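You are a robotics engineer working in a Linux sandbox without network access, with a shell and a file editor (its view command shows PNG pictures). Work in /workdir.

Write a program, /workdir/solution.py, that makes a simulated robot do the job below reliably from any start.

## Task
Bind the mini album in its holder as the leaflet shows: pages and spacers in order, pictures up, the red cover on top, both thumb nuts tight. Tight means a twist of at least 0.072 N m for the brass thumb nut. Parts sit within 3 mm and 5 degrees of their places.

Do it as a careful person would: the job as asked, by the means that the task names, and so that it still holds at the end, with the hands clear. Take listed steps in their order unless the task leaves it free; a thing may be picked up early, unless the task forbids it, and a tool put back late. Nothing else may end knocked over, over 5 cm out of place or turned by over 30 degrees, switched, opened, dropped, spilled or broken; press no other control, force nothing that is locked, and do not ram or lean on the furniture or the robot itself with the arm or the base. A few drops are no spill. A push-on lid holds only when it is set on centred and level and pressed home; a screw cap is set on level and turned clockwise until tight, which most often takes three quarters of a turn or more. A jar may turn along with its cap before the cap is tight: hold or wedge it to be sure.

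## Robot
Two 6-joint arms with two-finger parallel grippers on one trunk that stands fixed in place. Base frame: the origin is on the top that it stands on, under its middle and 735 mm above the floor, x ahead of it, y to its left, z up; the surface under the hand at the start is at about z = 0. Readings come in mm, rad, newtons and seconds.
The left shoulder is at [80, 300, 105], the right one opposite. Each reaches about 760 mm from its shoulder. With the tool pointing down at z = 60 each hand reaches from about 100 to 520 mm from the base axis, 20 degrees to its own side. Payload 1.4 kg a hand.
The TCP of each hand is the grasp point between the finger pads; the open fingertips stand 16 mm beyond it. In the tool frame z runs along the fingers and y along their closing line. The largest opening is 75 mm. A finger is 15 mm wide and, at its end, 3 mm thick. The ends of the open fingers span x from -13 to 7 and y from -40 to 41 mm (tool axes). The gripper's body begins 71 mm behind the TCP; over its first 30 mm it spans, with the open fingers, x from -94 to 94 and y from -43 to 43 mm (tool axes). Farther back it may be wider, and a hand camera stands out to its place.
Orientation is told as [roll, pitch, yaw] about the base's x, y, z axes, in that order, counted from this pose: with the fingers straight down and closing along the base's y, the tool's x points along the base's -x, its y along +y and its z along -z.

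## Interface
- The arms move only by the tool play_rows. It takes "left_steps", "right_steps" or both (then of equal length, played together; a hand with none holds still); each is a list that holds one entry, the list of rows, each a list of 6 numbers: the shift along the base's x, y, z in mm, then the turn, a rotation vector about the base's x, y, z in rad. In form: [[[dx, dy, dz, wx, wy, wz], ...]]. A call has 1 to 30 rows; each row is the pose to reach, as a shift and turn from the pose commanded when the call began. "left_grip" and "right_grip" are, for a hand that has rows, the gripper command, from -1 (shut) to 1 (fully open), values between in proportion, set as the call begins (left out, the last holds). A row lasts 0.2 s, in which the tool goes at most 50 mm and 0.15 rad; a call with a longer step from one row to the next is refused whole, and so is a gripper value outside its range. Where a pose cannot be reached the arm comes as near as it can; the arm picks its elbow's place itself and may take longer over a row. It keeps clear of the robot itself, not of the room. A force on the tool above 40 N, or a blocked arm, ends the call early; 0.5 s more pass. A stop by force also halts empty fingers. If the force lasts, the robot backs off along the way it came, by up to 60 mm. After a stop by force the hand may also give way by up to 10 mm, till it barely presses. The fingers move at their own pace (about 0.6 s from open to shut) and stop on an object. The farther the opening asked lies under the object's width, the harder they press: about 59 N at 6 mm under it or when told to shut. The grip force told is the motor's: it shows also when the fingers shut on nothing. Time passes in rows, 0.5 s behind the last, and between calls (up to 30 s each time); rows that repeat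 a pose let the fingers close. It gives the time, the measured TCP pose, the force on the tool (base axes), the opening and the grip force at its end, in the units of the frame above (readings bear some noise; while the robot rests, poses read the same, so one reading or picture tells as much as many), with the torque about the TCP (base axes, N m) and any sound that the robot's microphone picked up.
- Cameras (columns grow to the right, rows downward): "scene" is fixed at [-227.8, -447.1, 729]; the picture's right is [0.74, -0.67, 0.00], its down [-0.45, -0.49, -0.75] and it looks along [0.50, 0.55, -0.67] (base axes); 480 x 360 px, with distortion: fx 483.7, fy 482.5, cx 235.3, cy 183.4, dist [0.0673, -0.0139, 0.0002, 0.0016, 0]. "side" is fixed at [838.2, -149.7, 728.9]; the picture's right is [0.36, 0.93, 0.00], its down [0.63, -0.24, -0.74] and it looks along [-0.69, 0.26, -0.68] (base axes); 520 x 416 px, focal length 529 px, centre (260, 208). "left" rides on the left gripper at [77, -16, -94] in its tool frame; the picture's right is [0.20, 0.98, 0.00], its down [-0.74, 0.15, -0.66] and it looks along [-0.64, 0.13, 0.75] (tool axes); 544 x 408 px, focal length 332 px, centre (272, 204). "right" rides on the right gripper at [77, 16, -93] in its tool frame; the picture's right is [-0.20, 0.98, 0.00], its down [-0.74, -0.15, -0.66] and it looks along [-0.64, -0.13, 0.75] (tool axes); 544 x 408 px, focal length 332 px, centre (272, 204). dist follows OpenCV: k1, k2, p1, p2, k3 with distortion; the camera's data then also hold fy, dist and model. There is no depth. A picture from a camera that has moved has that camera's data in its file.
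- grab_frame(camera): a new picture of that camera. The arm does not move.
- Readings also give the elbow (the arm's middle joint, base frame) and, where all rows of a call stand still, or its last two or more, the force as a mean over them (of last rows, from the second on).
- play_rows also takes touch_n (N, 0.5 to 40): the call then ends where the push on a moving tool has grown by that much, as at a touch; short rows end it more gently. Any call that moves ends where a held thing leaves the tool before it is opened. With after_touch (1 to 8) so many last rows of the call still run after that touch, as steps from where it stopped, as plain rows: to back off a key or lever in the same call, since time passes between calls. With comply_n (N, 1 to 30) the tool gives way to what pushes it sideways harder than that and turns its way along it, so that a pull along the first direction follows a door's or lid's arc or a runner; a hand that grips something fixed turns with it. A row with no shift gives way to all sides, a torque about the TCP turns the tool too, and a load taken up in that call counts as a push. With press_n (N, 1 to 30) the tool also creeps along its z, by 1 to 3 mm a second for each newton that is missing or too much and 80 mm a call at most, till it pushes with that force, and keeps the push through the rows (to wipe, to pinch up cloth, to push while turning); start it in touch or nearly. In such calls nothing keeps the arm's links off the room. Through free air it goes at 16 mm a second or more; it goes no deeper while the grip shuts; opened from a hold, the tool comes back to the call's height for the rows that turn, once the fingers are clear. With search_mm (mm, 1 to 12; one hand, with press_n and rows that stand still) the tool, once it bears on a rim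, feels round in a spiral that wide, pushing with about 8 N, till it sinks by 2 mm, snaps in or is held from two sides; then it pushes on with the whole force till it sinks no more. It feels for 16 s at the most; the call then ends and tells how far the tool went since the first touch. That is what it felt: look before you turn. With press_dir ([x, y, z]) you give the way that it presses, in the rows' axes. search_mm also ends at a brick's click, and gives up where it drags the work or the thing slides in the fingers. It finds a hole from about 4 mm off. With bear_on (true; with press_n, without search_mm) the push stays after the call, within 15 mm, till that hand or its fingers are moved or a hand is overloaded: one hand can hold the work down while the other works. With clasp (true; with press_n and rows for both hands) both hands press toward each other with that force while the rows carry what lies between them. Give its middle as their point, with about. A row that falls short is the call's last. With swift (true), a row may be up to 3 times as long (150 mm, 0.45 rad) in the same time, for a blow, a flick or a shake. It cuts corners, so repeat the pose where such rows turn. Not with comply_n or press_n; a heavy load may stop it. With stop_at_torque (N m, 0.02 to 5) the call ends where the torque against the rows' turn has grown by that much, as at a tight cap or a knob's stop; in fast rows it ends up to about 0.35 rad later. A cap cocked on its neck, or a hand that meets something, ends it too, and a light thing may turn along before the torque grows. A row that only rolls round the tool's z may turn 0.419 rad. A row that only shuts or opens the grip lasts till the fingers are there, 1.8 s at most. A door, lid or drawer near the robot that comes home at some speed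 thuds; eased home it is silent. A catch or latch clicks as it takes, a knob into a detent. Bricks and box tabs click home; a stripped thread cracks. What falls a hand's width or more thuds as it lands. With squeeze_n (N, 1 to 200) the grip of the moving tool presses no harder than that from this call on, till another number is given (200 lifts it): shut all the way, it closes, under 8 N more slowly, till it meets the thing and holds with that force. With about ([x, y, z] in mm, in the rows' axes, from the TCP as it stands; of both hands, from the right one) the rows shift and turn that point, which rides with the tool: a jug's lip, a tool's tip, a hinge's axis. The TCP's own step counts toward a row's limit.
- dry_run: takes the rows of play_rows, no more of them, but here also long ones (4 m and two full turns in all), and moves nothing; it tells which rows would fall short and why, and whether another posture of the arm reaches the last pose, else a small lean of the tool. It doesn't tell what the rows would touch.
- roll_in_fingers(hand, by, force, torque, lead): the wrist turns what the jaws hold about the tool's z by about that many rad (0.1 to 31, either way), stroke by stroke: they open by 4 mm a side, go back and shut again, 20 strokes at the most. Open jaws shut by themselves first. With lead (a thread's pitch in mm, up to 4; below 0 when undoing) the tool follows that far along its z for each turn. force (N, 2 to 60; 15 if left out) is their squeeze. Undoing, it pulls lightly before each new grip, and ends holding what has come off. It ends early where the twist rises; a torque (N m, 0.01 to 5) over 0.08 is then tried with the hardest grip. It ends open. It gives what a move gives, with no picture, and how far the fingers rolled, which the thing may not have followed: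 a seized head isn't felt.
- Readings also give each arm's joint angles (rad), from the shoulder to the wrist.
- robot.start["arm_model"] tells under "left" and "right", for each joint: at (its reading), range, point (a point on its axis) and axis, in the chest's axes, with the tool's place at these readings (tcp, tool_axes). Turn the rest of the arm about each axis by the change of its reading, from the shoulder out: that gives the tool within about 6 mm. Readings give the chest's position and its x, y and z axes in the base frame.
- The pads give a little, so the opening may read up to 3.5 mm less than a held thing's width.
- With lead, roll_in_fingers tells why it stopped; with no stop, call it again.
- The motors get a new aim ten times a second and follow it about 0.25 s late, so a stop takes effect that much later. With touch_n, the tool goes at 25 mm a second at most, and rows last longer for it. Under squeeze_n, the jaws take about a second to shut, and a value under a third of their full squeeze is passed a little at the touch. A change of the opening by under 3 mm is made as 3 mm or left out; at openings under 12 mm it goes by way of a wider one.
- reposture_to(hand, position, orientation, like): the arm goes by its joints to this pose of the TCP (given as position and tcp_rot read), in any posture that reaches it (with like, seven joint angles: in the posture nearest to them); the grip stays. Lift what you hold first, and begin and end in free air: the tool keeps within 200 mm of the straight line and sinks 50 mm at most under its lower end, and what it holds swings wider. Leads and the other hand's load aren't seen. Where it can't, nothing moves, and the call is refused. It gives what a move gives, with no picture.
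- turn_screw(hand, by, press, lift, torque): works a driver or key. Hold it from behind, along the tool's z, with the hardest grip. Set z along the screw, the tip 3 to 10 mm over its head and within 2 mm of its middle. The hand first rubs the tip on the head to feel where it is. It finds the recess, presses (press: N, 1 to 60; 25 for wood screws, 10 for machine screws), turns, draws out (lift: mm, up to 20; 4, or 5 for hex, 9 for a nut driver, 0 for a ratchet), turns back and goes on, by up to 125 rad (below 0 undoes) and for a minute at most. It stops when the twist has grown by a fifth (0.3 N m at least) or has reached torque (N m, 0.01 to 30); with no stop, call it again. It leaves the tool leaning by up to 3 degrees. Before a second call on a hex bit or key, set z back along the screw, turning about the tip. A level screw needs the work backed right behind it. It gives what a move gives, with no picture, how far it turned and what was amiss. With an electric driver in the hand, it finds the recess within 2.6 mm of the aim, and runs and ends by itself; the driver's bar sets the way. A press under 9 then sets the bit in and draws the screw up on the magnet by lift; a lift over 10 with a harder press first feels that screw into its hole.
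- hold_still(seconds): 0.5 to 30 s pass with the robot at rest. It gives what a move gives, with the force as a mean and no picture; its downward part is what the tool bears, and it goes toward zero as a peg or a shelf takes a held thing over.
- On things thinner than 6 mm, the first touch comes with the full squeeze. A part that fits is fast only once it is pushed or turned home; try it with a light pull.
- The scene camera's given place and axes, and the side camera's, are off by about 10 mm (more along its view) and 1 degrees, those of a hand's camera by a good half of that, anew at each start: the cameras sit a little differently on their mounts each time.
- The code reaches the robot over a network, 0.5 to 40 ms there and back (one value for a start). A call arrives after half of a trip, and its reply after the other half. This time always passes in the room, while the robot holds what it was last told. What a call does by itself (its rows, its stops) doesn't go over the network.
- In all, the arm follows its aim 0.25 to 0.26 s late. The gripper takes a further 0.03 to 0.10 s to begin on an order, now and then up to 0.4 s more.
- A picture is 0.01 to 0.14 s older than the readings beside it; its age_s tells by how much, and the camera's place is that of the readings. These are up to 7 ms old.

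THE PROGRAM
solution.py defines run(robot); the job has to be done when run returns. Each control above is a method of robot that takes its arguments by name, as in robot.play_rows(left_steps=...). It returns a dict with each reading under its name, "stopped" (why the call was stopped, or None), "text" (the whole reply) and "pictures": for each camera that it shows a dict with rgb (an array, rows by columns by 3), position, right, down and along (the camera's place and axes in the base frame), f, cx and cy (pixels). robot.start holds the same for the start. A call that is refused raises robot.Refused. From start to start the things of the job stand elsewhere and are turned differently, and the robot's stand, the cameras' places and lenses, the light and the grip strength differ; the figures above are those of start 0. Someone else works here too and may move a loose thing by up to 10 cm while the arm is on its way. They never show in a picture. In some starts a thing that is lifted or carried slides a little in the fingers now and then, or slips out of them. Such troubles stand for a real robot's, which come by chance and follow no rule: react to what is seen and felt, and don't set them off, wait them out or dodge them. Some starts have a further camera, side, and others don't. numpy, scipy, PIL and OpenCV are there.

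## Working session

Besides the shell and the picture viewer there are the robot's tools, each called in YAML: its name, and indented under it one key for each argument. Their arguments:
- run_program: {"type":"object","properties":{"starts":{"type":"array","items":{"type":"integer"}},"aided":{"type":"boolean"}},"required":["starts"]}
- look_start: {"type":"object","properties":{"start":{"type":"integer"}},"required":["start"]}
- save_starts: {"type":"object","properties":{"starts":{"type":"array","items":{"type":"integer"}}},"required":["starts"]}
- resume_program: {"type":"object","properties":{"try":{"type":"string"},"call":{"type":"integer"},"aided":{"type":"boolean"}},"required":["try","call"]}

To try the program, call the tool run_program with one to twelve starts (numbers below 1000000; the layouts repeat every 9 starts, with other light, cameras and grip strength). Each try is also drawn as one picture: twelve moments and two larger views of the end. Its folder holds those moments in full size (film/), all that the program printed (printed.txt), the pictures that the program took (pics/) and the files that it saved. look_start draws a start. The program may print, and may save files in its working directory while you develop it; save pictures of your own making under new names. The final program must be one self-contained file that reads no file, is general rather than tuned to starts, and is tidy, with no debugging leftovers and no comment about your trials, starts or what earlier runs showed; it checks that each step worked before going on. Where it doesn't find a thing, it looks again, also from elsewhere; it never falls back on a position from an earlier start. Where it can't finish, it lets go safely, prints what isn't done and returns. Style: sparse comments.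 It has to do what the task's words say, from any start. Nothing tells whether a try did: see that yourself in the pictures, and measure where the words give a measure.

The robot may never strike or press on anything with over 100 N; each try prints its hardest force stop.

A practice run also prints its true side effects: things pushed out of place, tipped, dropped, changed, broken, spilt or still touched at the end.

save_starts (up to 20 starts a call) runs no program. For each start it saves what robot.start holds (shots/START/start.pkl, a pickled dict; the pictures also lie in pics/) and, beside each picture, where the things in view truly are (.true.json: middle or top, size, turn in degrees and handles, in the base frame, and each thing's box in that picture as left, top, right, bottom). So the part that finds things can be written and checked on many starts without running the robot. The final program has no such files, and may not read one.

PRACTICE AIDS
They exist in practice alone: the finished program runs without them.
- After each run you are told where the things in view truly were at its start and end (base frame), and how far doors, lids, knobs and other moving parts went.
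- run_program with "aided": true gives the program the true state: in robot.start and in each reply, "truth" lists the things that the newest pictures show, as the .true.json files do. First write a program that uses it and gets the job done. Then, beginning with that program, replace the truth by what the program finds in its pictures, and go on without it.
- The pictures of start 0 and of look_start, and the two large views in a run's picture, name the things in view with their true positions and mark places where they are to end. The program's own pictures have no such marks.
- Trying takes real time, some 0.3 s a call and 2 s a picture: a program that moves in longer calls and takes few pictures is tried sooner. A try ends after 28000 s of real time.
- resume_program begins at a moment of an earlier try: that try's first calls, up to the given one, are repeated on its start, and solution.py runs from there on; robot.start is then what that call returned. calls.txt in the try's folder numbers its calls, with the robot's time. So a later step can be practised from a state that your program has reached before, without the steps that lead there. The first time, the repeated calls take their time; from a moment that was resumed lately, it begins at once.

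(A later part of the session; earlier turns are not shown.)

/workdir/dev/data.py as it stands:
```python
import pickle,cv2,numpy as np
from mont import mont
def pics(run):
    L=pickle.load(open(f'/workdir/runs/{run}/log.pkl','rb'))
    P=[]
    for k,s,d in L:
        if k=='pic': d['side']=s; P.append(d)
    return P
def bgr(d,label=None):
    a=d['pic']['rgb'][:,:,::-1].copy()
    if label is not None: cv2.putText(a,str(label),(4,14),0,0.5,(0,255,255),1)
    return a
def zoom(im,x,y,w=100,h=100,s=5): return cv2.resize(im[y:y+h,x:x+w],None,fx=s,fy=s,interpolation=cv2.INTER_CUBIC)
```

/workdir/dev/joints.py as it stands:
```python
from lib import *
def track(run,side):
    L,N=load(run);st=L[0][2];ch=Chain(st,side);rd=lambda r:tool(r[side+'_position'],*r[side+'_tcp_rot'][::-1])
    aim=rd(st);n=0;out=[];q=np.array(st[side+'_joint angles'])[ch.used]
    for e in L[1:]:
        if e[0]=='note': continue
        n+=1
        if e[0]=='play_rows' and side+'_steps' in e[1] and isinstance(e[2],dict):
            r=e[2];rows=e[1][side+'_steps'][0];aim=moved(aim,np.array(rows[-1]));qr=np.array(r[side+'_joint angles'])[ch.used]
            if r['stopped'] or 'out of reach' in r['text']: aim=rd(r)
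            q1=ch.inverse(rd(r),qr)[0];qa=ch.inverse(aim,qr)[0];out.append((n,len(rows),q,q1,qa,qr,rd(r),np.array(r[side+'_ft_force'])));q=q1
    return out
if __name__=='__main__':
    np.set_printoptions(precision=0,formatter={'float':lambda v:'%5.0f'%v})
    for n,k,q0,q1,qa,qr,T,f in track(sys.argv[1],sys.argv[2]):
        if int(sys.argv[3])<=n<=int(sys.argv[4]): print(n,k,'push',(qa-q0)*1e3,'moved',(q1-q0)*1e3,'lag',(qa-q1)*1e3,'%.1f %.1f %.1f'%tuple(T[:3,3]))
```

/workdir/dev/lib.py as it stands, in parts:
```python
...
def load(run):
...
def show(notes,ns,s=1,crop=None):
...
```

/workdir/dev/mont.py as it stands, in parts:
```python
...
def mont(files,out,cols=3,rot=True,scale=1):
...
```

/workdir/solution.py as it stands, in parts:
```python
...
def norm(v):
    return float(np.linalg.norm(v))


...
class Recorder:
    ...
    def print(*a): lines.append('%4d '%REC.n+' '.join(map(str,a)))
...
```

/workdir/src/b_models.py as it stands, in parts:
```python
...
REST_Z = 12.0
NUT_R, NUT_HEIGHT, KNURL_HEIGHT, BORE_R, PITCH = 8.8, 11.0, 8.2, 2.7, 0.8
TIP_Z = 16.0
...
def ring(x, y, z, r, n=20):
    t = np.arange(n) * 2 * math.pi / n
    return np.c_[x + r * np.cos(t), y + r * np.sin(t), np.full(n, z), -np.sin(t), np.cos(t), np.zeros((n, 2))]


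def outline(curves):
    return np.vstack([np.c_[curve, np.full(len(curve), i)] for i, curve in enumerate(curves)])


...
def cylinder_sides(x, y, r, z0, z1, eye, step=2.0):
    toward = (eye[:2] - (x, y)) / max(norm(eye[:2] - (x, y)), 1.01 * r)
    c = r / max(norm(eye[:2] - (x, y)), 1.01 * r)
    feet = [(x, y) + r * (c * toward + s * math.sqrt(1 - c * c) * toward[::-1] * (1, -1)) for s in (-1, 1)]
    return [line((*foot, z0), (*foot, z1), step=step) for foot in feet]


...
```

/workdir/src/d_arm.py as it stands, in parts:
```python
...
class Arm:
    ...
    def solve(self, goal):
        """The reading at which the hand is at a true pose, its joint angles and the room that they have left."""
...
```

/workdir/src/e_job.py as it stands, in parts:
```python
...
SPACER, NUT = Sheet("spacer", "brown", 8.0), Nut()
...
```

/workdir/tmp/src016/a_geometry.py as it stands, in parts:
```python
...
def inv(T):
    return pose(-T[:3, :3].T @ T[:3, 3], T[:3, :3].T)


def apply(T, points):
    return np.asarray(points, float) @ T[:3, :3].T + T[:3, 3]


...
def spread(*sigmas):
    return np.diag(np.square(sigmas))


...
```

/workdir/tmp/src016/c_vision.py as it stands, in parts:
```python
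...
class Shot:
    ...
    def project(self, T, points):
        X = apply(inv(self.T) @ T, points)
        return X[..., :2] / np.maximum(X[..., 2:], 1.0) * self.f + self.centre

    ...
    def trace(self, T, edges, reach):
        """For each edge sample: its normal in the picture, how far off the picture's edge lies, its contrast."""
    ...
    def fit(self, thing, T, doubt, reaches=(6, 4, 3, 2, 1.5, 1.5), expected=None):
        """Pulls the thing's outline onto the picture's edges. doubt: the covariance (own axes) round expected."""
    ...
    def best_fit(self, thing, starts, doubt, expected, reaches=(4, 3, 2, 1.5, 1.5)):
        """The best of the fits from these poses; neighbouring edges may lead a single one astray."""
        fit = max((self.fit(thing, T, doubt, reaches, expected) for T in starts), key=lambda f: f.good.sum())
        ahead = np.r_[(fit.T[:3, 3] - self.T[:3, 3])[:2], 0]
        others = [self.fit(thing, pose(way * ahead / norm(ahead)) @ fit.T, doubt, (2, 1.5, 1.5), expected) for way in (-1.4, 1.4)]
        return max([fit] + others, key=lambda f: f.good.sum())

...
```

```bash
cd /workdir; cat runs/021_start0/out.txt | cut -c1-200
```

```text
 516    checkpoint
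 517    plan cost 2.98 crowding 0.32 yaw -2.09
 517 thumb nut left [ 0.   0.  -8.2] 0.0
 532    grasp error [ 1.1  0.9  0.1  3.2 -3.7 -2.6]
 533    gap 16.0 26.3
 538    posts 0.94 0.98 [-0.3  0.3 -0.2]
 542    at [ 0.3 -0.9 44.5] [-1.5  0.8  0.2] 
 550    at [-0.7 -1.3 44.7] [-0.6  1.1 -0.2] 
 552    at [-0.3 -1.1 44.5] [-0.7  0.   0.2] 
 555    at [ 0.6 -0.5 44.5] [ 0.2 -0.2  0.1] 
 559    at [-0.1  0.6 37.8] [-1.5  1.5  4.6] dipped
 564    at [-1.2 -0.8 41.2] [-1.8 -0.5 -0.3] 
 566    at [-1.1 -0.8 41.1] [ 1.4 -0.2 -0.4] 
 570    at [-0.1 -0.2 41.5] [ 0.6 -0.9  0.1] 
 574    at [-0.5  0.2 37.8] [-2.2  1.3  3.5] dipped
 577    at [-0.8 -0.6 41. ] [ 0.2 -1.  -0.5] 
 580    at [-0.1 -1.6 42.5] [ 0.3 -0.1 -0.9] 
 583    at [-0.6 -0.2 43.1] [-1.1 -1.8 -0.5] 
 586    at [-0.5 -0.6 43.2] [-1.3  0.2 -0.8] 
 590    at [-0.4 -1.8 42.6] [ 1.  -0.6 -0.5] 
 595    at [-0.5 -0.4 43.2] [ 1.  -0.1  0.3] 
 597    at [-0.6 -1.5 42.6] [-0.5 -0.3 -0.5] 
 599    at [-0.6 -1.5 42.7] [-0.5  0.9 -0.3] 
 603    at [ 0.3 -0.9 42.7] [ 0.1  0.1 -0.6] 
 607    at [ 1.1 -0.3 34.5] [-1.9  2.2  0.5] dipped
 607   through 2 0
 608    twists [6.] gap 15.8 squeeze 22.0
 611    nut 0.97 expected 34.2 [ 0.1  0.1 -0.1] [ 0.2 -1.9  0.7]
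 614    twists [1.] gap 16.0 squeeze 22.0
 617    nut 0.99 expected 33.9 [-0.2 -0.1 -0.2] [ 0.2 -1.2  1.5]
 620    twists [7.] gap 16.7 squeeze 22.0
 623    nut 0.97 expected 33.5 [-0.2 -0.1 -0.2] [-0.9 -1.   0.2]
 626    twists [7.] gap 16.9 squeeze 22.0
 629    nut 0.95 expected 33.1 [-0.1 -0.2 -0.3] [ 0.3 -2.   0.2]
 632    twists [3.] gap 17.1 squeeze 22.0
 635    nut 0.99 expected 32.7 [-0.1 -0.2 -0.2] [ 0.3 -1.   0.8]
 639    twists [4.] gap 16.0 squeeze 22.0
 642    nut 0.99 expected 32.3 [-0.  -0.1 -0.2] [ 0.3 -2.1  0.2]
 645    twists [6.] gap 16.0 squeeze 22.0
 648    nut 0.99 expected 32.0 [-0.2 -0.4 -0.4] [ 1.2 -1.7  2. ]
 652    twists [7.] gap 16.6 squeeze 22.0
 655    nut 0.94 expected 31.6 [-0.2 -0.4 -0.5] [ 0.7 -2.6  0.5]
 658    twists [6.] gap 16.9 squeeze 22.0
 661    nut 0.99 expected 31.2 [-0.1 -0.4 -0.4] [-1.1 -2.7  1.1]
 665    twists [6.] gap 17.1 squeeze 22.0
 668    nut 0.98 expected 30.8 [-0.2 -0.4 -0.5] [ 0.5 -2.9  2.5]
 673    twists [6.] gap 16.7 squeeze 22.0
 676    nut 0.99 expected 30.4 [-0.1 -0.1 -0.3] [-0.2 -1.   1. ]
 679    twists [7.] gap 16.0 squeeze 22.0
 682    nut 0.99 expected 30.0 [-0.2 -0.4 -0.4] [ 0.6 -2.1  1.1]
 696    twists [ 5.  7.  0.  4.  6.  2.  5.  7. 14.] gap 16.0 squeeze 22.0
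 699    nut 0.88 expected 30.0 [ 0.  -0.4 -0.1] [ 1.6 -2.8  2.4]
 711    twists [21. 14. 14. 32. 23.  7. 25. 10. 29.] gap 16.0 squeeze 24.0
 714    nut 0.94 expected 30.0 [-0.   0.  -0.5] [ 2.   1.1 -0.1]
 715    checkpoint
 716    plan cost 2.91 crowding 0.0 yaw -1.4
 716 thumb nut left [ 0.   0.  -8.2] 0.0
 727    grasp error [  0.6   0.2   0.4 -11.6   2.7   1.8]
 728    gap 15.8 25.5
 733    posts 0.64 0.94 [-0.3  0.2 -0.1]
 736    at [-1.6 -2.5 45.2] [ 1.7 -1.6  0.2] 
 744    at [-0.7 -1.2 45.2] [ 0.  -0.5 -0.3] 
 752    at [-1.7 -1.1 45.3] [0.  0.3 0. ] 
 757    at [-1.2 -0.7 45.3] [-0.2  0.7 -0.8] 
 762    at [-0.7 -0.5 45.4] [ 0.2 -0.3 -1. ] 
 765    at [-1.2 -0.9 45.2] [ 0.1  0.2 -0.3] 
 768    at [-1.2 -0.8 45.3] [ 0.7 -0.2 -0.6] 
 771    at [-0.9 -0.6 45.3] [ 0.2 -0.1 -0.4] 
 774    at [-0.8 -0.5 45.3] [ 0.6 -0.8 -0.9] 
 780    at [-1.  -0.7 45.3] [0.6 0.7 0.6] 
 783    at [-1.  -0.3 45.3] [0.7 0.  0.2] 
 786    at [-1.  -0.6 45.2] [ 0.7 -0.5 -1. ] 
 789    at [-1.1 -0.7 45.2] [-0.2  0.   0.7] 
 792    at [-1.3 -0.7 45.1] [ 1.  -1.2  0.1] 
 795    at [-1.2 -0.6 45.1] [0.8 0.  0.9] 
 798    at [-1.  -0.6 45.2] [-1.4  0.3 -0.6] 
 802    at [-1.6  0.  38.6] [-2.2  2.5  4.3] dipped
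 804    at [-1.7  0.  39.5] [ 1.7 -0.7 -1.1] 
 812    at [-2.4 -1.3 41.1] [0.4 0.3 0.1] 
 816    at [-0.7 -0.5 41.3] [-0.6 -0.3  0.5] 
 819    at [-1.  -1.  41.2] [ 1.2 -0.4 -0.5] 
 823    at [-1.6 -1.  41.3] [ 1.2 -0.9 -0.2] 
 827    at [-0.9 -0.8 41.2] [ 1.3 -1.1 -0.3] 
 835    at [-2.4 -0.7 41.1] [-0.7  0.2 -0.1] 
 838    at [-1.4 -0.8 41.3] [-0.3 -0.6 -0.3] 
 840    at [-1.2 -0.7 41.4] [-0.4  1.2 -0.7] 
 848    at [-1.1 -1.1 41.2] [ 0.  -0.2  0.4] 
 854    at [-1.7 -0.1 41.3] [1.  0.4 0.6] 
 861    at [-1.7 -0.5 41.3] [1.  1.1 0.8] 
 864    at [-0.3 -0.5 41.2] [-0.2  0.9 -0.7] 
 868    at [-0.6 -0.3 38.5] [-3.   1.1  4.4] dipped
 871    at [-0.8 -0.5 40.1] [ 2.7 -2.3  0.1] 
 874    at [-1.1 -1.  41.7] [ 0.4 -0.8 -0.1] 
 879    at [-1.5 -1.8 41.6] [ 0.8 -0.4  0.4] 
 887    at [-1.7 -1.5 41.7] [-0.3  0.5 -0.4] 
 890    at [-1.3 -0.8 41.8] [0.8 0.1 0.2] 
 893    at [-1.  -0.5 41.8] [ 0.2  0.5 -0.1] 
 896    at [-1.5 -0.9 41.8] [-0.3  1.3 -1.7] 
 899    at [-1.4 -1.1 41.8] [-1.3  0.8 -0.6] 
 907    at [-2.1 -1.7 41.9] [-0.3  0.6 -0.9] 
 909    at [-1.6 -1.2 42. ] [-0.9  2.1 -0.8] 
 913    at [-0.1 -1.  42. ] [ 0.2  2.1 -0.5] 
 916    at [-0.  -1.  32.9] [-0.3  3.2  0.9] dipped
 916   through 2 0
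 917    twists [3.] gap 15.8 squeeze 22.0
 920    nut 0.98 expected 32.8 [-0.1  0.3  0.9] [ 0.9 -0.5  2. ]
 925    twists [6.] gap 16.0 squeeze 22.0
 928    nut 0.97 expected 32.5 [0.  0.  0.5] [ 0.7 -1.3  2.7]
 932    twists [6.] gap 16.6 squeeze 22.0
 935    nut 0.88 expected 32.1 [-0.   0.   0.6] [ 1.4 -1.2  2. ]
 939    twists [3.] gap 16.9 squeeze 22.0
 942    nut 0.92 expected 31.7 [-0.2  0.4  1.1] [ 1.4 -1.   2.3]
 946    twists [5.] gap 17.1 squeeze 22.0
 949    nut 0.92 expected 31.3 [-0.2  0.4  1.1] [0.7 0.  1.4]
 953    twists [7.] gap 16.0 squeeze 22.0
 956    nut 0.91 expected 30.9 [ 0.1 -0.1  0.6] [ 2.3 -1.1  2.2]
 959    twists [2.] gap 16.0 squeeze 22.0
 962    nut 0.95 expected 30.6 [-0.1  0.2  1.2] [ 1.  -0.6  1.2]
 966    twists [1.] gap 16.6 squeeze 22.0
 969    nut 0.94 expected 30.2 [-0.   0.1  0.7] [ 1.8 -0.4  1.9]
 981    twists [4. 4. 2. 6. 3. 8. 6. 4. 5.] gap 16.9 squeeze 22.0
 984    nut 0.95 expected 30.0 [-0.1  0.3  0.9] [ 3.4 -0.3  2.5]
 995    twists [4. 6. 9. 4. 6. 3. 5. 4. 7.] gap 16.9 squeeze 24.0
 998    nut 0.98 expected 30.0 [ 0.4 -0.2  0.5] [ 3.7 -0.7  2.5]
1011    twists [5. 6. 6. 5. 5. 4. 6. 6. 7.] gap 16.7 squeeze 26.0
1014    nut 0.97 expected 30.0 [ 0.4 -0.3  0.1] [ 5.9 -0.1  2.6]
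1027    twists [4. 8. 4. 3. 4. 4. 5. 3. 2.] gap 15.8 squeeze 28.0
1030    nut 0.94 expected 30.0 [ 0.1 -0.1 -0.1] [ 5.7 -0.5  2.6]
1044    twists [ 5.  6.  7.  8.  8.  5.  5. 12.  5.] gap 16.0 squeeze 30.0
1047    nut 0.95 expected 30.0 [ 0.  -0.  -0.5] [ 6.4 -0.2  2.8]
1061    twists [ 5.  3. 14. 22. 30. 12. 21. 29. 12.] gap 16.7 squeeze 32.0
1064    nut 0.93 expected 30.0 [0.  0.2 0.4] [ 1.8  1.6 -1.1]
1067 before [  7.9 -30.4  17.1   6.6  -6.1  11.9]
1068 before [  8.5 -19.2  18.5 -10.   -8.8  11.7]
1069 before [ -3.6   4.9 -10.6   0.6  15.5  -8.9]
1070 before [ 11.1 -25.5  17.9   0.1 -10.6  15.8]
1071    short: left stopped in row 1 (left hand): the force on the tool changed by as much as was asked; the commanded pose now lies on the row's line, as far along as the tool got []
1071 stopped in row 1 (left hand): the force on the tool changed by as much as was asked; the commanded pose now lies on the row's line, as far along as the tool got False
1072 stopped [-14.9  11.9 -16.7  -0.4  10.   -7.3]
1073 stopped [  1.  -19.8  16.2  -0.3 -11.9  24.8]
1074 stopped [-11.3  21.1 -19.2  -1.9  11.9   0.1]
1075 stopped [ -0.2 -20.4  19.5   0.5 -12.4  26.2]
1075 [245.7 249.4  98.6]
1076 [243.9 249.7  99.1] [ -0.   -3.4 -16.9  11.6  -0.9  -2.3]
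1077 renewed [ -7.6  15.6 -24.6  -0.8   8.7 -12.4]
1078 renewed [  3.1  -9.1   9.6   3.9 -12.6   7.3]
1079 renewed [ -2.8  12.4 -16.7   2.3  10.6  -6.5]
1080 renewed [  4.6 -12.    5.1   4.  -13.    7.4]
```

```bash
cd /workdir; ls -l --time-style=full-iso runs/*/printed.txt runs/*/solution.py | awk '{print $7,$9}' | cut -c1-8,19- | sort | tail -40 | tr '\n' ' '; cat > dev/t_band.py <<'E'
from joints import *
np.set_printoptions(precision=0,formatter={'float':lambda v:'%5.0f'%v})
for run in sys.argv[1:]:
  for side in ('left','right'):
    R=track(run,side)
    for part in np.array_split(np.arange(len(R)),3):
        up=[[] for _ in range(6)];dn=[[] for _ in range(6)]
        for i in part:
            n,k,q0,q1,qa,qr,T,f=R[i]
            if norm(f)>5: continue
            for j in range(6):
                if q1[j]-q0[j]>0.006: up[j].append(qa[j]-q1[j])
                if q1[j]-q0[j]<-0.006: dn[j].append(qa[j]-q1[j])
        u=np.array([np.median(a) if a else np.nan for a in up])*1e3;d=np.array([np.median(a) if a else np.nan for a in dn])*1e3
        print(run,side,R[part[0]][0],'centre',(u+d)/2,'half',(u-d)/2)
E
python3 dev/t_band.py 016 015
```

```text
00:06:50 runs/014_start0/solution.py 00:21:42 runs/014_start0/printed.txt 00:23:22 runs/015_start0/solution.py 00:45:57 runs/015_start0/printed.txt 00:49:45 runs/016_start0/solution.py 00:59:57 runs/016_start0/printed.txt 01:02:40 runs/017_start0/solution.py 01:13:53 runs/017_start0/printed.txt 01:17:38 runs/018_start0/solution.py 01:38:41 runs/018_start0/printed.txt 01:44:20 runs/019_start0/solution.py 01:53:48 runs/019_start0/printed.txt 01:55:34 runs/020_start0/solution.py 02:11:30 runs/020_start0/printed.txt 02:14:52 runs/021_start0/solution.py 02:51:38 runs/021_start0/printed.txt 22:58:59 runs/003_start0/solution.py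 22:59:15 runs/003_start0/printed.txt 23:01:35 runs/004_start0/solution.py 23:01:36 runs/004_start0/printed.txt 23:01:55 runs/005_start0/solution.py 23:01:56 runs/005_start0/printed.txt 23:05:58 runs/006_start0/solution.py 23:05:58 runs/006_start3/solution.py 23:05:58 runs/006_start7/solution.py 23:06:23 runs/006_start0/printed.txt 23:06:28 runs/006_start3/printed.txt 23:07:09 runs/006_start7/printed.txt 23:23:17 runs/007_start0/solution.py 23:27:19 runs/007_start0/printed.txt 23:31:30 runs/008_start0/solution.py 23:31:34 runs/008_start0/printed.txt 23:33:30 runs/009_start0/solution.py 23:36:23 runs/009_start0/printed.txt 23:40:15 runs/010_start0/solution.py 23:44:05 runs/010_start0/printed.txt 23:46:01 runs/011_start0/solution.py 23:52:15 runs/011_start0/printed.txt 23:56:34 runs/012_start0/solution.py 23:59:03 runs/012_start0/printed.txt 016 left 1 centre [    1    -3    -1    -1     0     1] half [    6    16    12    11    13    10]
016 left 339 centre [    1    -2    -2    -1     0     1] half [    5    15    12     9    12     9]
016 left 410 centre [    4    -3    -0     0     0    -2] half [    5    16    16    12    11     6]
016 right 30 centre [    2    -2    -4     2     1     2] half [    5    19    13    11    11     8]
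016 right 128 centre [    2    -2    -4     1     1     1] half [    1    23     6     6     8     7]
016 right 269 centre [    2     3    -6     1     0     1] half [    5    19    16    13    12     9]
015 left 1 centre [    2     1    -2    -2     2     5] half [    6    16    12    11    12    12]
015 left 229 centre [    0    -6     0    -1   nan   nan] half [    4    14    10    13   nan   nan]
015 left 249 centre [  nan    -0    -1    -1    -3   nan] half [  nan    19    11    12    13   nan]
015 right 30 centre [    0    -0    -2    -0    -0     0] half [    5    21    14    10    10     9]
015 right 375 centre [  nan    -0   nan   nan   -16    -1] half [  nan    25   nan   nan    27     7]
015 right 620 centre [  nan   nan    -7    13   -22     2] half [  nan   nan    -0    12    27     8]
```

```bash
cd /workdir; python3 - <<'E'
import sys;sys.path.insert(0,'dev')
from lib import *
L,N=load('021')
for d in N:
    if d['tag']=='held' and d['n'] in (555,559,570,574,603,607,798,802,864,868,913,916):
        print(d['n'],[(x['name'][6:11],x['centre'],x['tilt']) for x in d['truth'] if ('nut' in x['name'] and x['centre'][2]>54) or 'back' in x['name']],round(d['fit'].support,2),d['off']*[1,1,1,1e3,1e3,1e3],d['fit'].T[:3,3])
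mont(show(N,[538,559,607,733,802,916],2,[130,30,430,260]),'tmp/a.png',3,False)
E
```

```text
555 [('thumb', [201.0, 107.0, 69.0], 2), ('back ', [242.0, 85.0, 36.0], 0)] 0.88 [ 0.16  0.08  0.19  0.16 -0.25 -0.  ] [192.41 105.18  72.38]
559 [('thumb', [201.0, 108.0, 63.0], 0), ('back ', [242.0, 85.0, 36.0], 0)] 0.85 [ 0.19  0.06  0.22  0.04 -0.66 -0.  ] [192.66 107.06  65.42]
570 [('thumb', [201.0, 107.0, 66.0], 1), ('back ', [242.0, 85.0, 36.0], 0)] 0.85 [ 0.16  0.08  0.2   0.1  -0.43 -0.  ] [191.79 105.72  69.27]
574 [('thumb', [200.0, 108.0, 63.0], 1), ('back ', [242.0, 86.0, 36.0], 0)] 0.9 [ 0.18  0.09  0.24 -0.04 -0.66 -0.  ] [191.89 106.78  65.36]
603 [('thumb', [201.0, 106.0, 67.0], 1), ('back ', [242.0, 86.0, 36.0], 0)] 0.9 [ 0.14  0.08  0.19  0.09 -0.25 -0.  ] [192.27 105.24  70.5 ]
607 [('thumb', [202.0, 106.0, 58.0], 1), ('back ', [242.0, 85.0, 36.0], 0)] 0.88 [ 0.29  0.07  0.28  0.32 -0.91 -0.  ] [193.01 105.12  61.46]
798 [('thumb', [281.0, 107.0, 69.0], 2), ('back ', [242.0, 85.0, 35.0], 0)] 0.89 [-0.37  0.06 -0.08  0.28 -0.36 -0.  ] [271.47 104.41  73.23]
802 [('thumb', [280.0, 107.0, 63.0], 1), ('back ', [242.0, 85.0, 35.0], 0)] 0.91 [-0.35  0.05 -0.08  0.07 -0.02 -0.  ] [271.37 106.07  65.81]
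864 [('thumb', [281.0, 107.0, 65.0], 2), ('back ', [242.0, 85.0, 35.0], 0)] 0.94 [-0.37  0.04 -0.08  0.29 -0.12 -0.  ] [271.36 104.84  69.32]
868 [('thumb', [281.0, 107.0, 63.0], 1), ('back ', [242.0, 85.0, 35.0], 0)] 0.93 [-0.33  0.07 -0.04  0.21 -0.22 -0.  ] [272.53 105.42  65.56]
913 [('thumb', [281.0, 106.0, 66.0], 2), ('back ', [242.0, 85.0, 35.0], 0)] 0.89 [-0.32  0.04 -0.09  0.28 -0.53 -0.  ] [271.3  103.91  70.22]
916 [('thumb', [281.0, 106.0, 57.0], 0), ('back ', [241.0, 85.0, 36.0], 0)] 0.89 [-0.35  0.1  -0.04  0.25 -0.17 -0.  ] [272.33 104.31  60.51]
```

View /workdir/tmp/a.png

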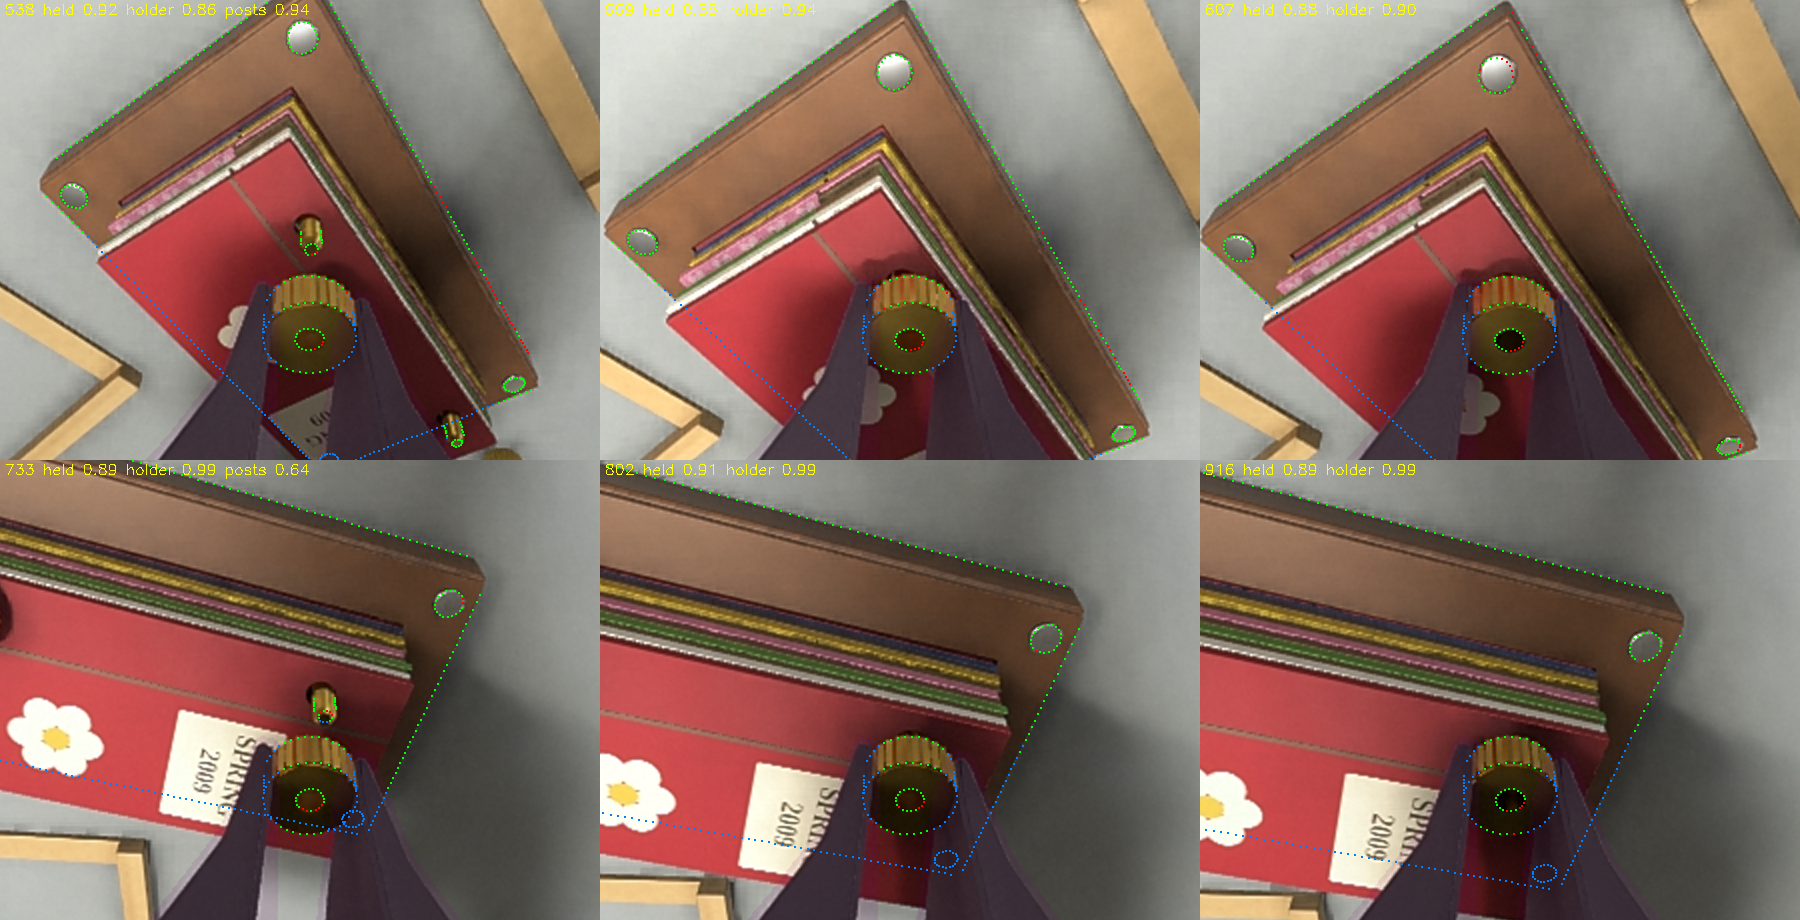

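```bash
cd /workdir; cat > dev/n2.py <<'E'
from lib import *
class Nut2(Nut):
    def __init__(s,r,h,b): s.r,s.h,s.b=r,h,b
    def edges(s,eye):
        foot=ring(0,0,-s.h,s.r,48); foot=foot[foot[:,:2]@eye[:2]>s.r**2+0.2*s.r*norm(eye[:2])]
        return outline([ring(0,0,0,s.r,48),ring(0,0,0,s.b,24),foot,*cylinder_sides(0,0,s.r,-s.h+1,-1,eye,1.0)])
def dims(sh,T):
    th=Nut2(8.75,8.1,2.68);f=sh.fit(th,T,spread(2,2,0.01,.001,.001,.01),(4,3,2,1.5,1.5))
    e=th.edges(apply(inv(f.T),sh.T[:3,3]));uv,n,off,c,seen=sh.trace(f.T,e,2)
    def P(p):
        q=e[:,:3].copy();k=e[:,7];rad=np.c_[q[:,:2]/np.linalg.norm(q[:,:2],axis=1)[:,None],0*k]
        q+=rad*np.where(k==1,p[4],p[2])[:,None];q[:,2]-=p[3]*(k==2);q[:,:2]+=p[:2]
        return ((sh.project(f.T,q)-uv)*n).sum(1)
    J=np.stack([P(v*1e-2)*100 for v in np.eye(5)],1);w=f.good*1.
    return np.linalg.solve(J.T@(J*w[:,None])+.01*np.eye(5),J.T@(w*off))[2:]+(8.75,8.1,2.68),f
L,N=load('021')
for d in N:
    if d['tag']=='nut' or (d['tag']=='held' and d['n'] in(536,538,542,555,559,574,607,731,733,736,798,802,868,916)) or d['tag']=='part':
        t=min([x for x in d['truth'] if 'nut' in x['name']],key=lambda x:norm(np.subtract(x['centre'][:2],d['fit'].T[:2,3])))
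        T=d['fit'].T.copy();eye=d['shot'].T[:3,3]
        H=[h for h in N if h['n']==d['n'] and h['tag']=='holder']
        if d['tag']=='held' and H:
            T=H[0]['shot'].T@inv(d['shot'].T)@T;d['shot'].T=H[0]['shot'].T;eye=d['shot'].T[:3,3]
        dz=t['centre'][2]+5.5-T[2,3] if d['tag']!='part' else 0
        T[:3,3]=eye+(T[:3,3]-eye)*(T[2,3]+dz-eye[2])/(T[2,3]-eye[2])
        p,f=dims(d['shot'],T);print(d['n'],d['tag'],'dz %.1f'%dz,p,round(f.support,2))
E
python3 dev/n2.py
```

```text
519 part dz 0.0 [8.76 8.02 2.68] 0.97
521 part dz 0.0 [8.79 8.36 2.78] 0.91
529 part dz 0.0 [8.73 8.43 2.79] 0.91
532 part dz 0.0 [8.77 8.23 2.69] 0.87
536 held dz 0.2 [8.83 8.3  2.81] 0.84
538 held dz 1.7 [8.81 8.4  2.77] 0.96
542 held dz 2.2 [8.72 8.35 2.77] 0.96
555 held dz 2.1 [8.73 8.33 2.78] 0.98
559 held dz 3.1 [8.65 8.34 2.73] 1.0
574 held dz 3.1 [8.65 8.29 2.73] 1.0
607 held dz 2.0 [8.8  8.17 2.73] 0.98
611 nut dz 0.4 [8.67 8.32 2.7 ] 0.98
617 nut dz -0.1 [8.73 8.31 2.75] 0.96
623 nut dz 0.3 [8.77 8.13 2.75] 0.96
629 nut dz 0.7 [8.67 8.28 2.72] 0.96
635 nut dz -0.0 [8.74 8.18 2.74] 0.94
642 nut dz 0.4 [8.71 8.2  2.74] 0.98
648 nut dz 1.0 [8.67 8.19 2.71] 1.0
655 nut dz 0.4 [8.73 8.24 2.74] 0.97
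661 nut dz 0.7 [8.7  8.2  2.74] 0.97
668 nut dz 0.2 [8.74 8.17 2.75] 0.96
676 nut dz 0.4 [8.73 8.09 2.78] 1.0
682 nut dz 0.9 [8.67 8.09 2.75] 0.99
699 nut dz -0.4 [8.71 8.13 2.73] 0.96
714 nut dz 0.0 [8.68 8.34 2.76] 0.95
718 part dz 0.0 [8.77 7.81 2.72] 0.97
720 part dz 0.0 [8.79 8.2  2.75] 0.98
723 part dz 0.0 [8.81 8.12 2.7 ] 0.89
727 part dz 0.0 [8.83 8.12 2.75] 0.83
731 held dz -0.3 [8.85 8.13 2.79] 0.78
733 held dz 1.1 [8.78 8.11 2.66] 0.85
736 held dz 1.5 [8.72 8.1  2.69] 0.81
798 held dz 1.3 [8.76 8.19 2.66] 0.89
802 held dz 2.7 [8.69 8.08 2.73] 0.94
868 held dz 2.9 [8.69 8.01 2.74] 1.0
916 held dz 2.0 [8.75 8.13 2.75] 1.0
920 nut dz 0.7 [8.72 8.23 2.73] 0.97
928 nut dz 0.5 [8.78 8.27 2.72] 0.95
935 nut dz 0.8 [8.76 8.22 2.71] 0.93
942 nut dz 0.7 [8.74 8.13 2.71] 0.93
949 nut dz 0.0 [8.79 8.21 2.67] 0.89
956 nut dz 1.0 [8.74 8.17 2.71] 0.95
962 nut dz 0.8 [8.71 8.1  2.72] 0.96
969 nut dz 0.6 [8.81 8.13 2.7 ] 0.93
984 nut dz 0.6 [8.67 8.31 2.73] 0.95
998 nut dz -0.0 [8.76 8.21 2.76] 0.94
1014 nut dz 0.4 [8.74 8.01 2.74] 0.98
1030 nut dz 0.6 [8.71 7.97 2.72] 0.95
1047 nut dz 0.0 [8.74 8.02 2.75] 0.95
1064 nut dz -0.9 [8.8  8.14 2.77] 0.93
```

```bash
cd /workdir; sed -i 's/BORE_R, PITCH = 8.8, 11.0, 8.2, 2.7, 0.8/BORE_R, PITCH = 8.72, 11.0, 8.2, 2.73, 0.8/' src/b_models.py; cat > dev/n3.py <<'E'
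from lib import *
for run in ('017','021'):
  L,N=load(run)
  for d in N:
    if d['tag']=='held' and d['thing'] is NUT and (d['n']%3==0 or run=='017'):
        T=d['fit'].T;sh=d['shot'];o=[]
        for s in (2,4,8):
            f=sh.best_fit(NUT,[T],spread(s*.7,.3,s,.012,.012,.012),T);o.append('%.1f (%.2f)'%((f.T-T)[2,3],f.support))
        H=[h for h in N if h['n']==d['n'] and h['tag']=='holder']
        t=min([x for x in d['truth'] if 'nut' in x['name']],key=lambda x:norm(np.subtract(x['centre'][:2],d['fit'].T[:2,3])))
        print(run,d['n'],o,'true dz %.1f'%(t['centre'][2]+5.5-(H[0]['shot'].T@inv(sh.T)@T)[2,3]) if H else '')
E
python3 dev/n3.py
```

```text
017 533 ['0.3 (0.77)', '0.5 (0.79)', '0.7 (0.77)'] 
017 535 ['0.5 (0.98)', '0.9 (0.98)', '1.2 (0.96)'] true dz 0.7
017 538 ['0.4 (0.98)', '0.8 (1.00)', '0.9 (1.00)'] true dz 1.7
017 545 ['0.4 (1.00)', '0.9 (1.00)', '1.1 (1.00)'] true dz 1.6
017 547 ['0.4 (0.98)', '0.8 (1.00)', '1.0 (1.00)'] true dz 1.3
017 549 ['0.3 (0.98)', '0.6 (1.00)', '0.8 (1.00)'] true dz 1.4
017 551 ['0.4 (1.00)', '0.9 (1.00)', '1.2 (1.00)'] true dz 1.7
021 552 ['0.7 (1.00)', '1.3 (1.00)', '1.7 (1.00)'] true dz 2.0
021 555 ['0.7 (1.00)', '1.3 (1.00)', '1.6 (1.00)'] true dz 2.1
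021 564 ['0.6 (0.96)', '1.3 (0.98)', '1.7 (1.00)'] true dz 1.9
021 570 ['0.7 (0.96)', '1.3 (0.98)', '1.6 (1.00)'] true dz 2.2
021 597 ['0.6 (0.96)', '1.1 (0.98)', '1.4 (0.98)'] true dz 1.5
021 603 ['0.7 (0.96)', '1.3 (0.98)', '1.6 (0.98)'] true dz 2.0
021 744 ['0.3 (0.84)', '0.7 (0.87)', '0.9 (0.87)'] true dz 1.4
021 762 ['0.3 (0.85)', '0.6 (0.84)', '0.7 (0.84)'] true dz 1.1
021 765 ['0.3 (0.89)', '0.7 (0.87)', '0.8 (0.89)'] true dz 1.3
021 768 ['0.3 (0.89)', '0.6 (0.87)', '0.8 (0.87)'] true dz 1.2
021 771 ['0.3 (0.87)', '0.6 (0.85)', '0.7 (0.87)'] true dz 1.2
021 774 ['0.3 (0.87)', '0.6 (0.87)', '0.8 (0.87)'] true dz 1.2
021 780 ['0.3 (0.80)', '0.7 (0.82)', '0.9 (0.84)'] true dz 1.3
021 783 ['0.3 (0.84)', '0.7 (0.80)', '0.9 (0.80)'] true dz 1.2
021 786 ['0.3 (0.89)', '0.6 (0.91)', '0.8 (0.91)'] true dz 1.2
021 789 ['0.3 (0.84)', '0.6 (0.84)', '0.8 (0.84)'] true dz 1.3
021 792 ['0.3 (0.87)', '0.5 (0.87)', '0.7 (0.87)'] true dz 1.4
021 795 ['0.3 (0.82)', '0.6 (0.80)', '0.8 (0.80)'] true dz 1.4
021 798 ['0.3 (0.87)', '0.6 (0.89)', '0.8 (0.89)'] true dz 1.3
021 804 ['0.3 (0.91)', '0.5 (0.91)', '0.7 (0.96)'] true dz -0.2
021 816 ['0.3 (0.87)', '0.6 (0.91)', '0.7 (0.96)'] true dz 1.4
021 819 ['0.3 (0.91)', '0.7 (0.93)', '1.0 (0.93)'] true dz 1.2
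021 840 ['0.2 (0.94)', '0.5 (0.89)', '0.6 (0.93)'] true dz 1.3
021 861 ['0.2 (0.94)', '0.5 (0.91)', '0.6 (0.93)'] true dz 1.1
021 864 ['0.3 (0.93)', '0.5 (0.93)', '0.7 (0.93)'] true dz 1.2
021 879 ['0.4 (0.89)', '0.7 (0.91)', '0.9 (0.89)'] true dz 2.0
021 909 ['0.3 (0.85)', '0.6 (0.83)', '0.8 (0.82)'] true dz 1.6
```

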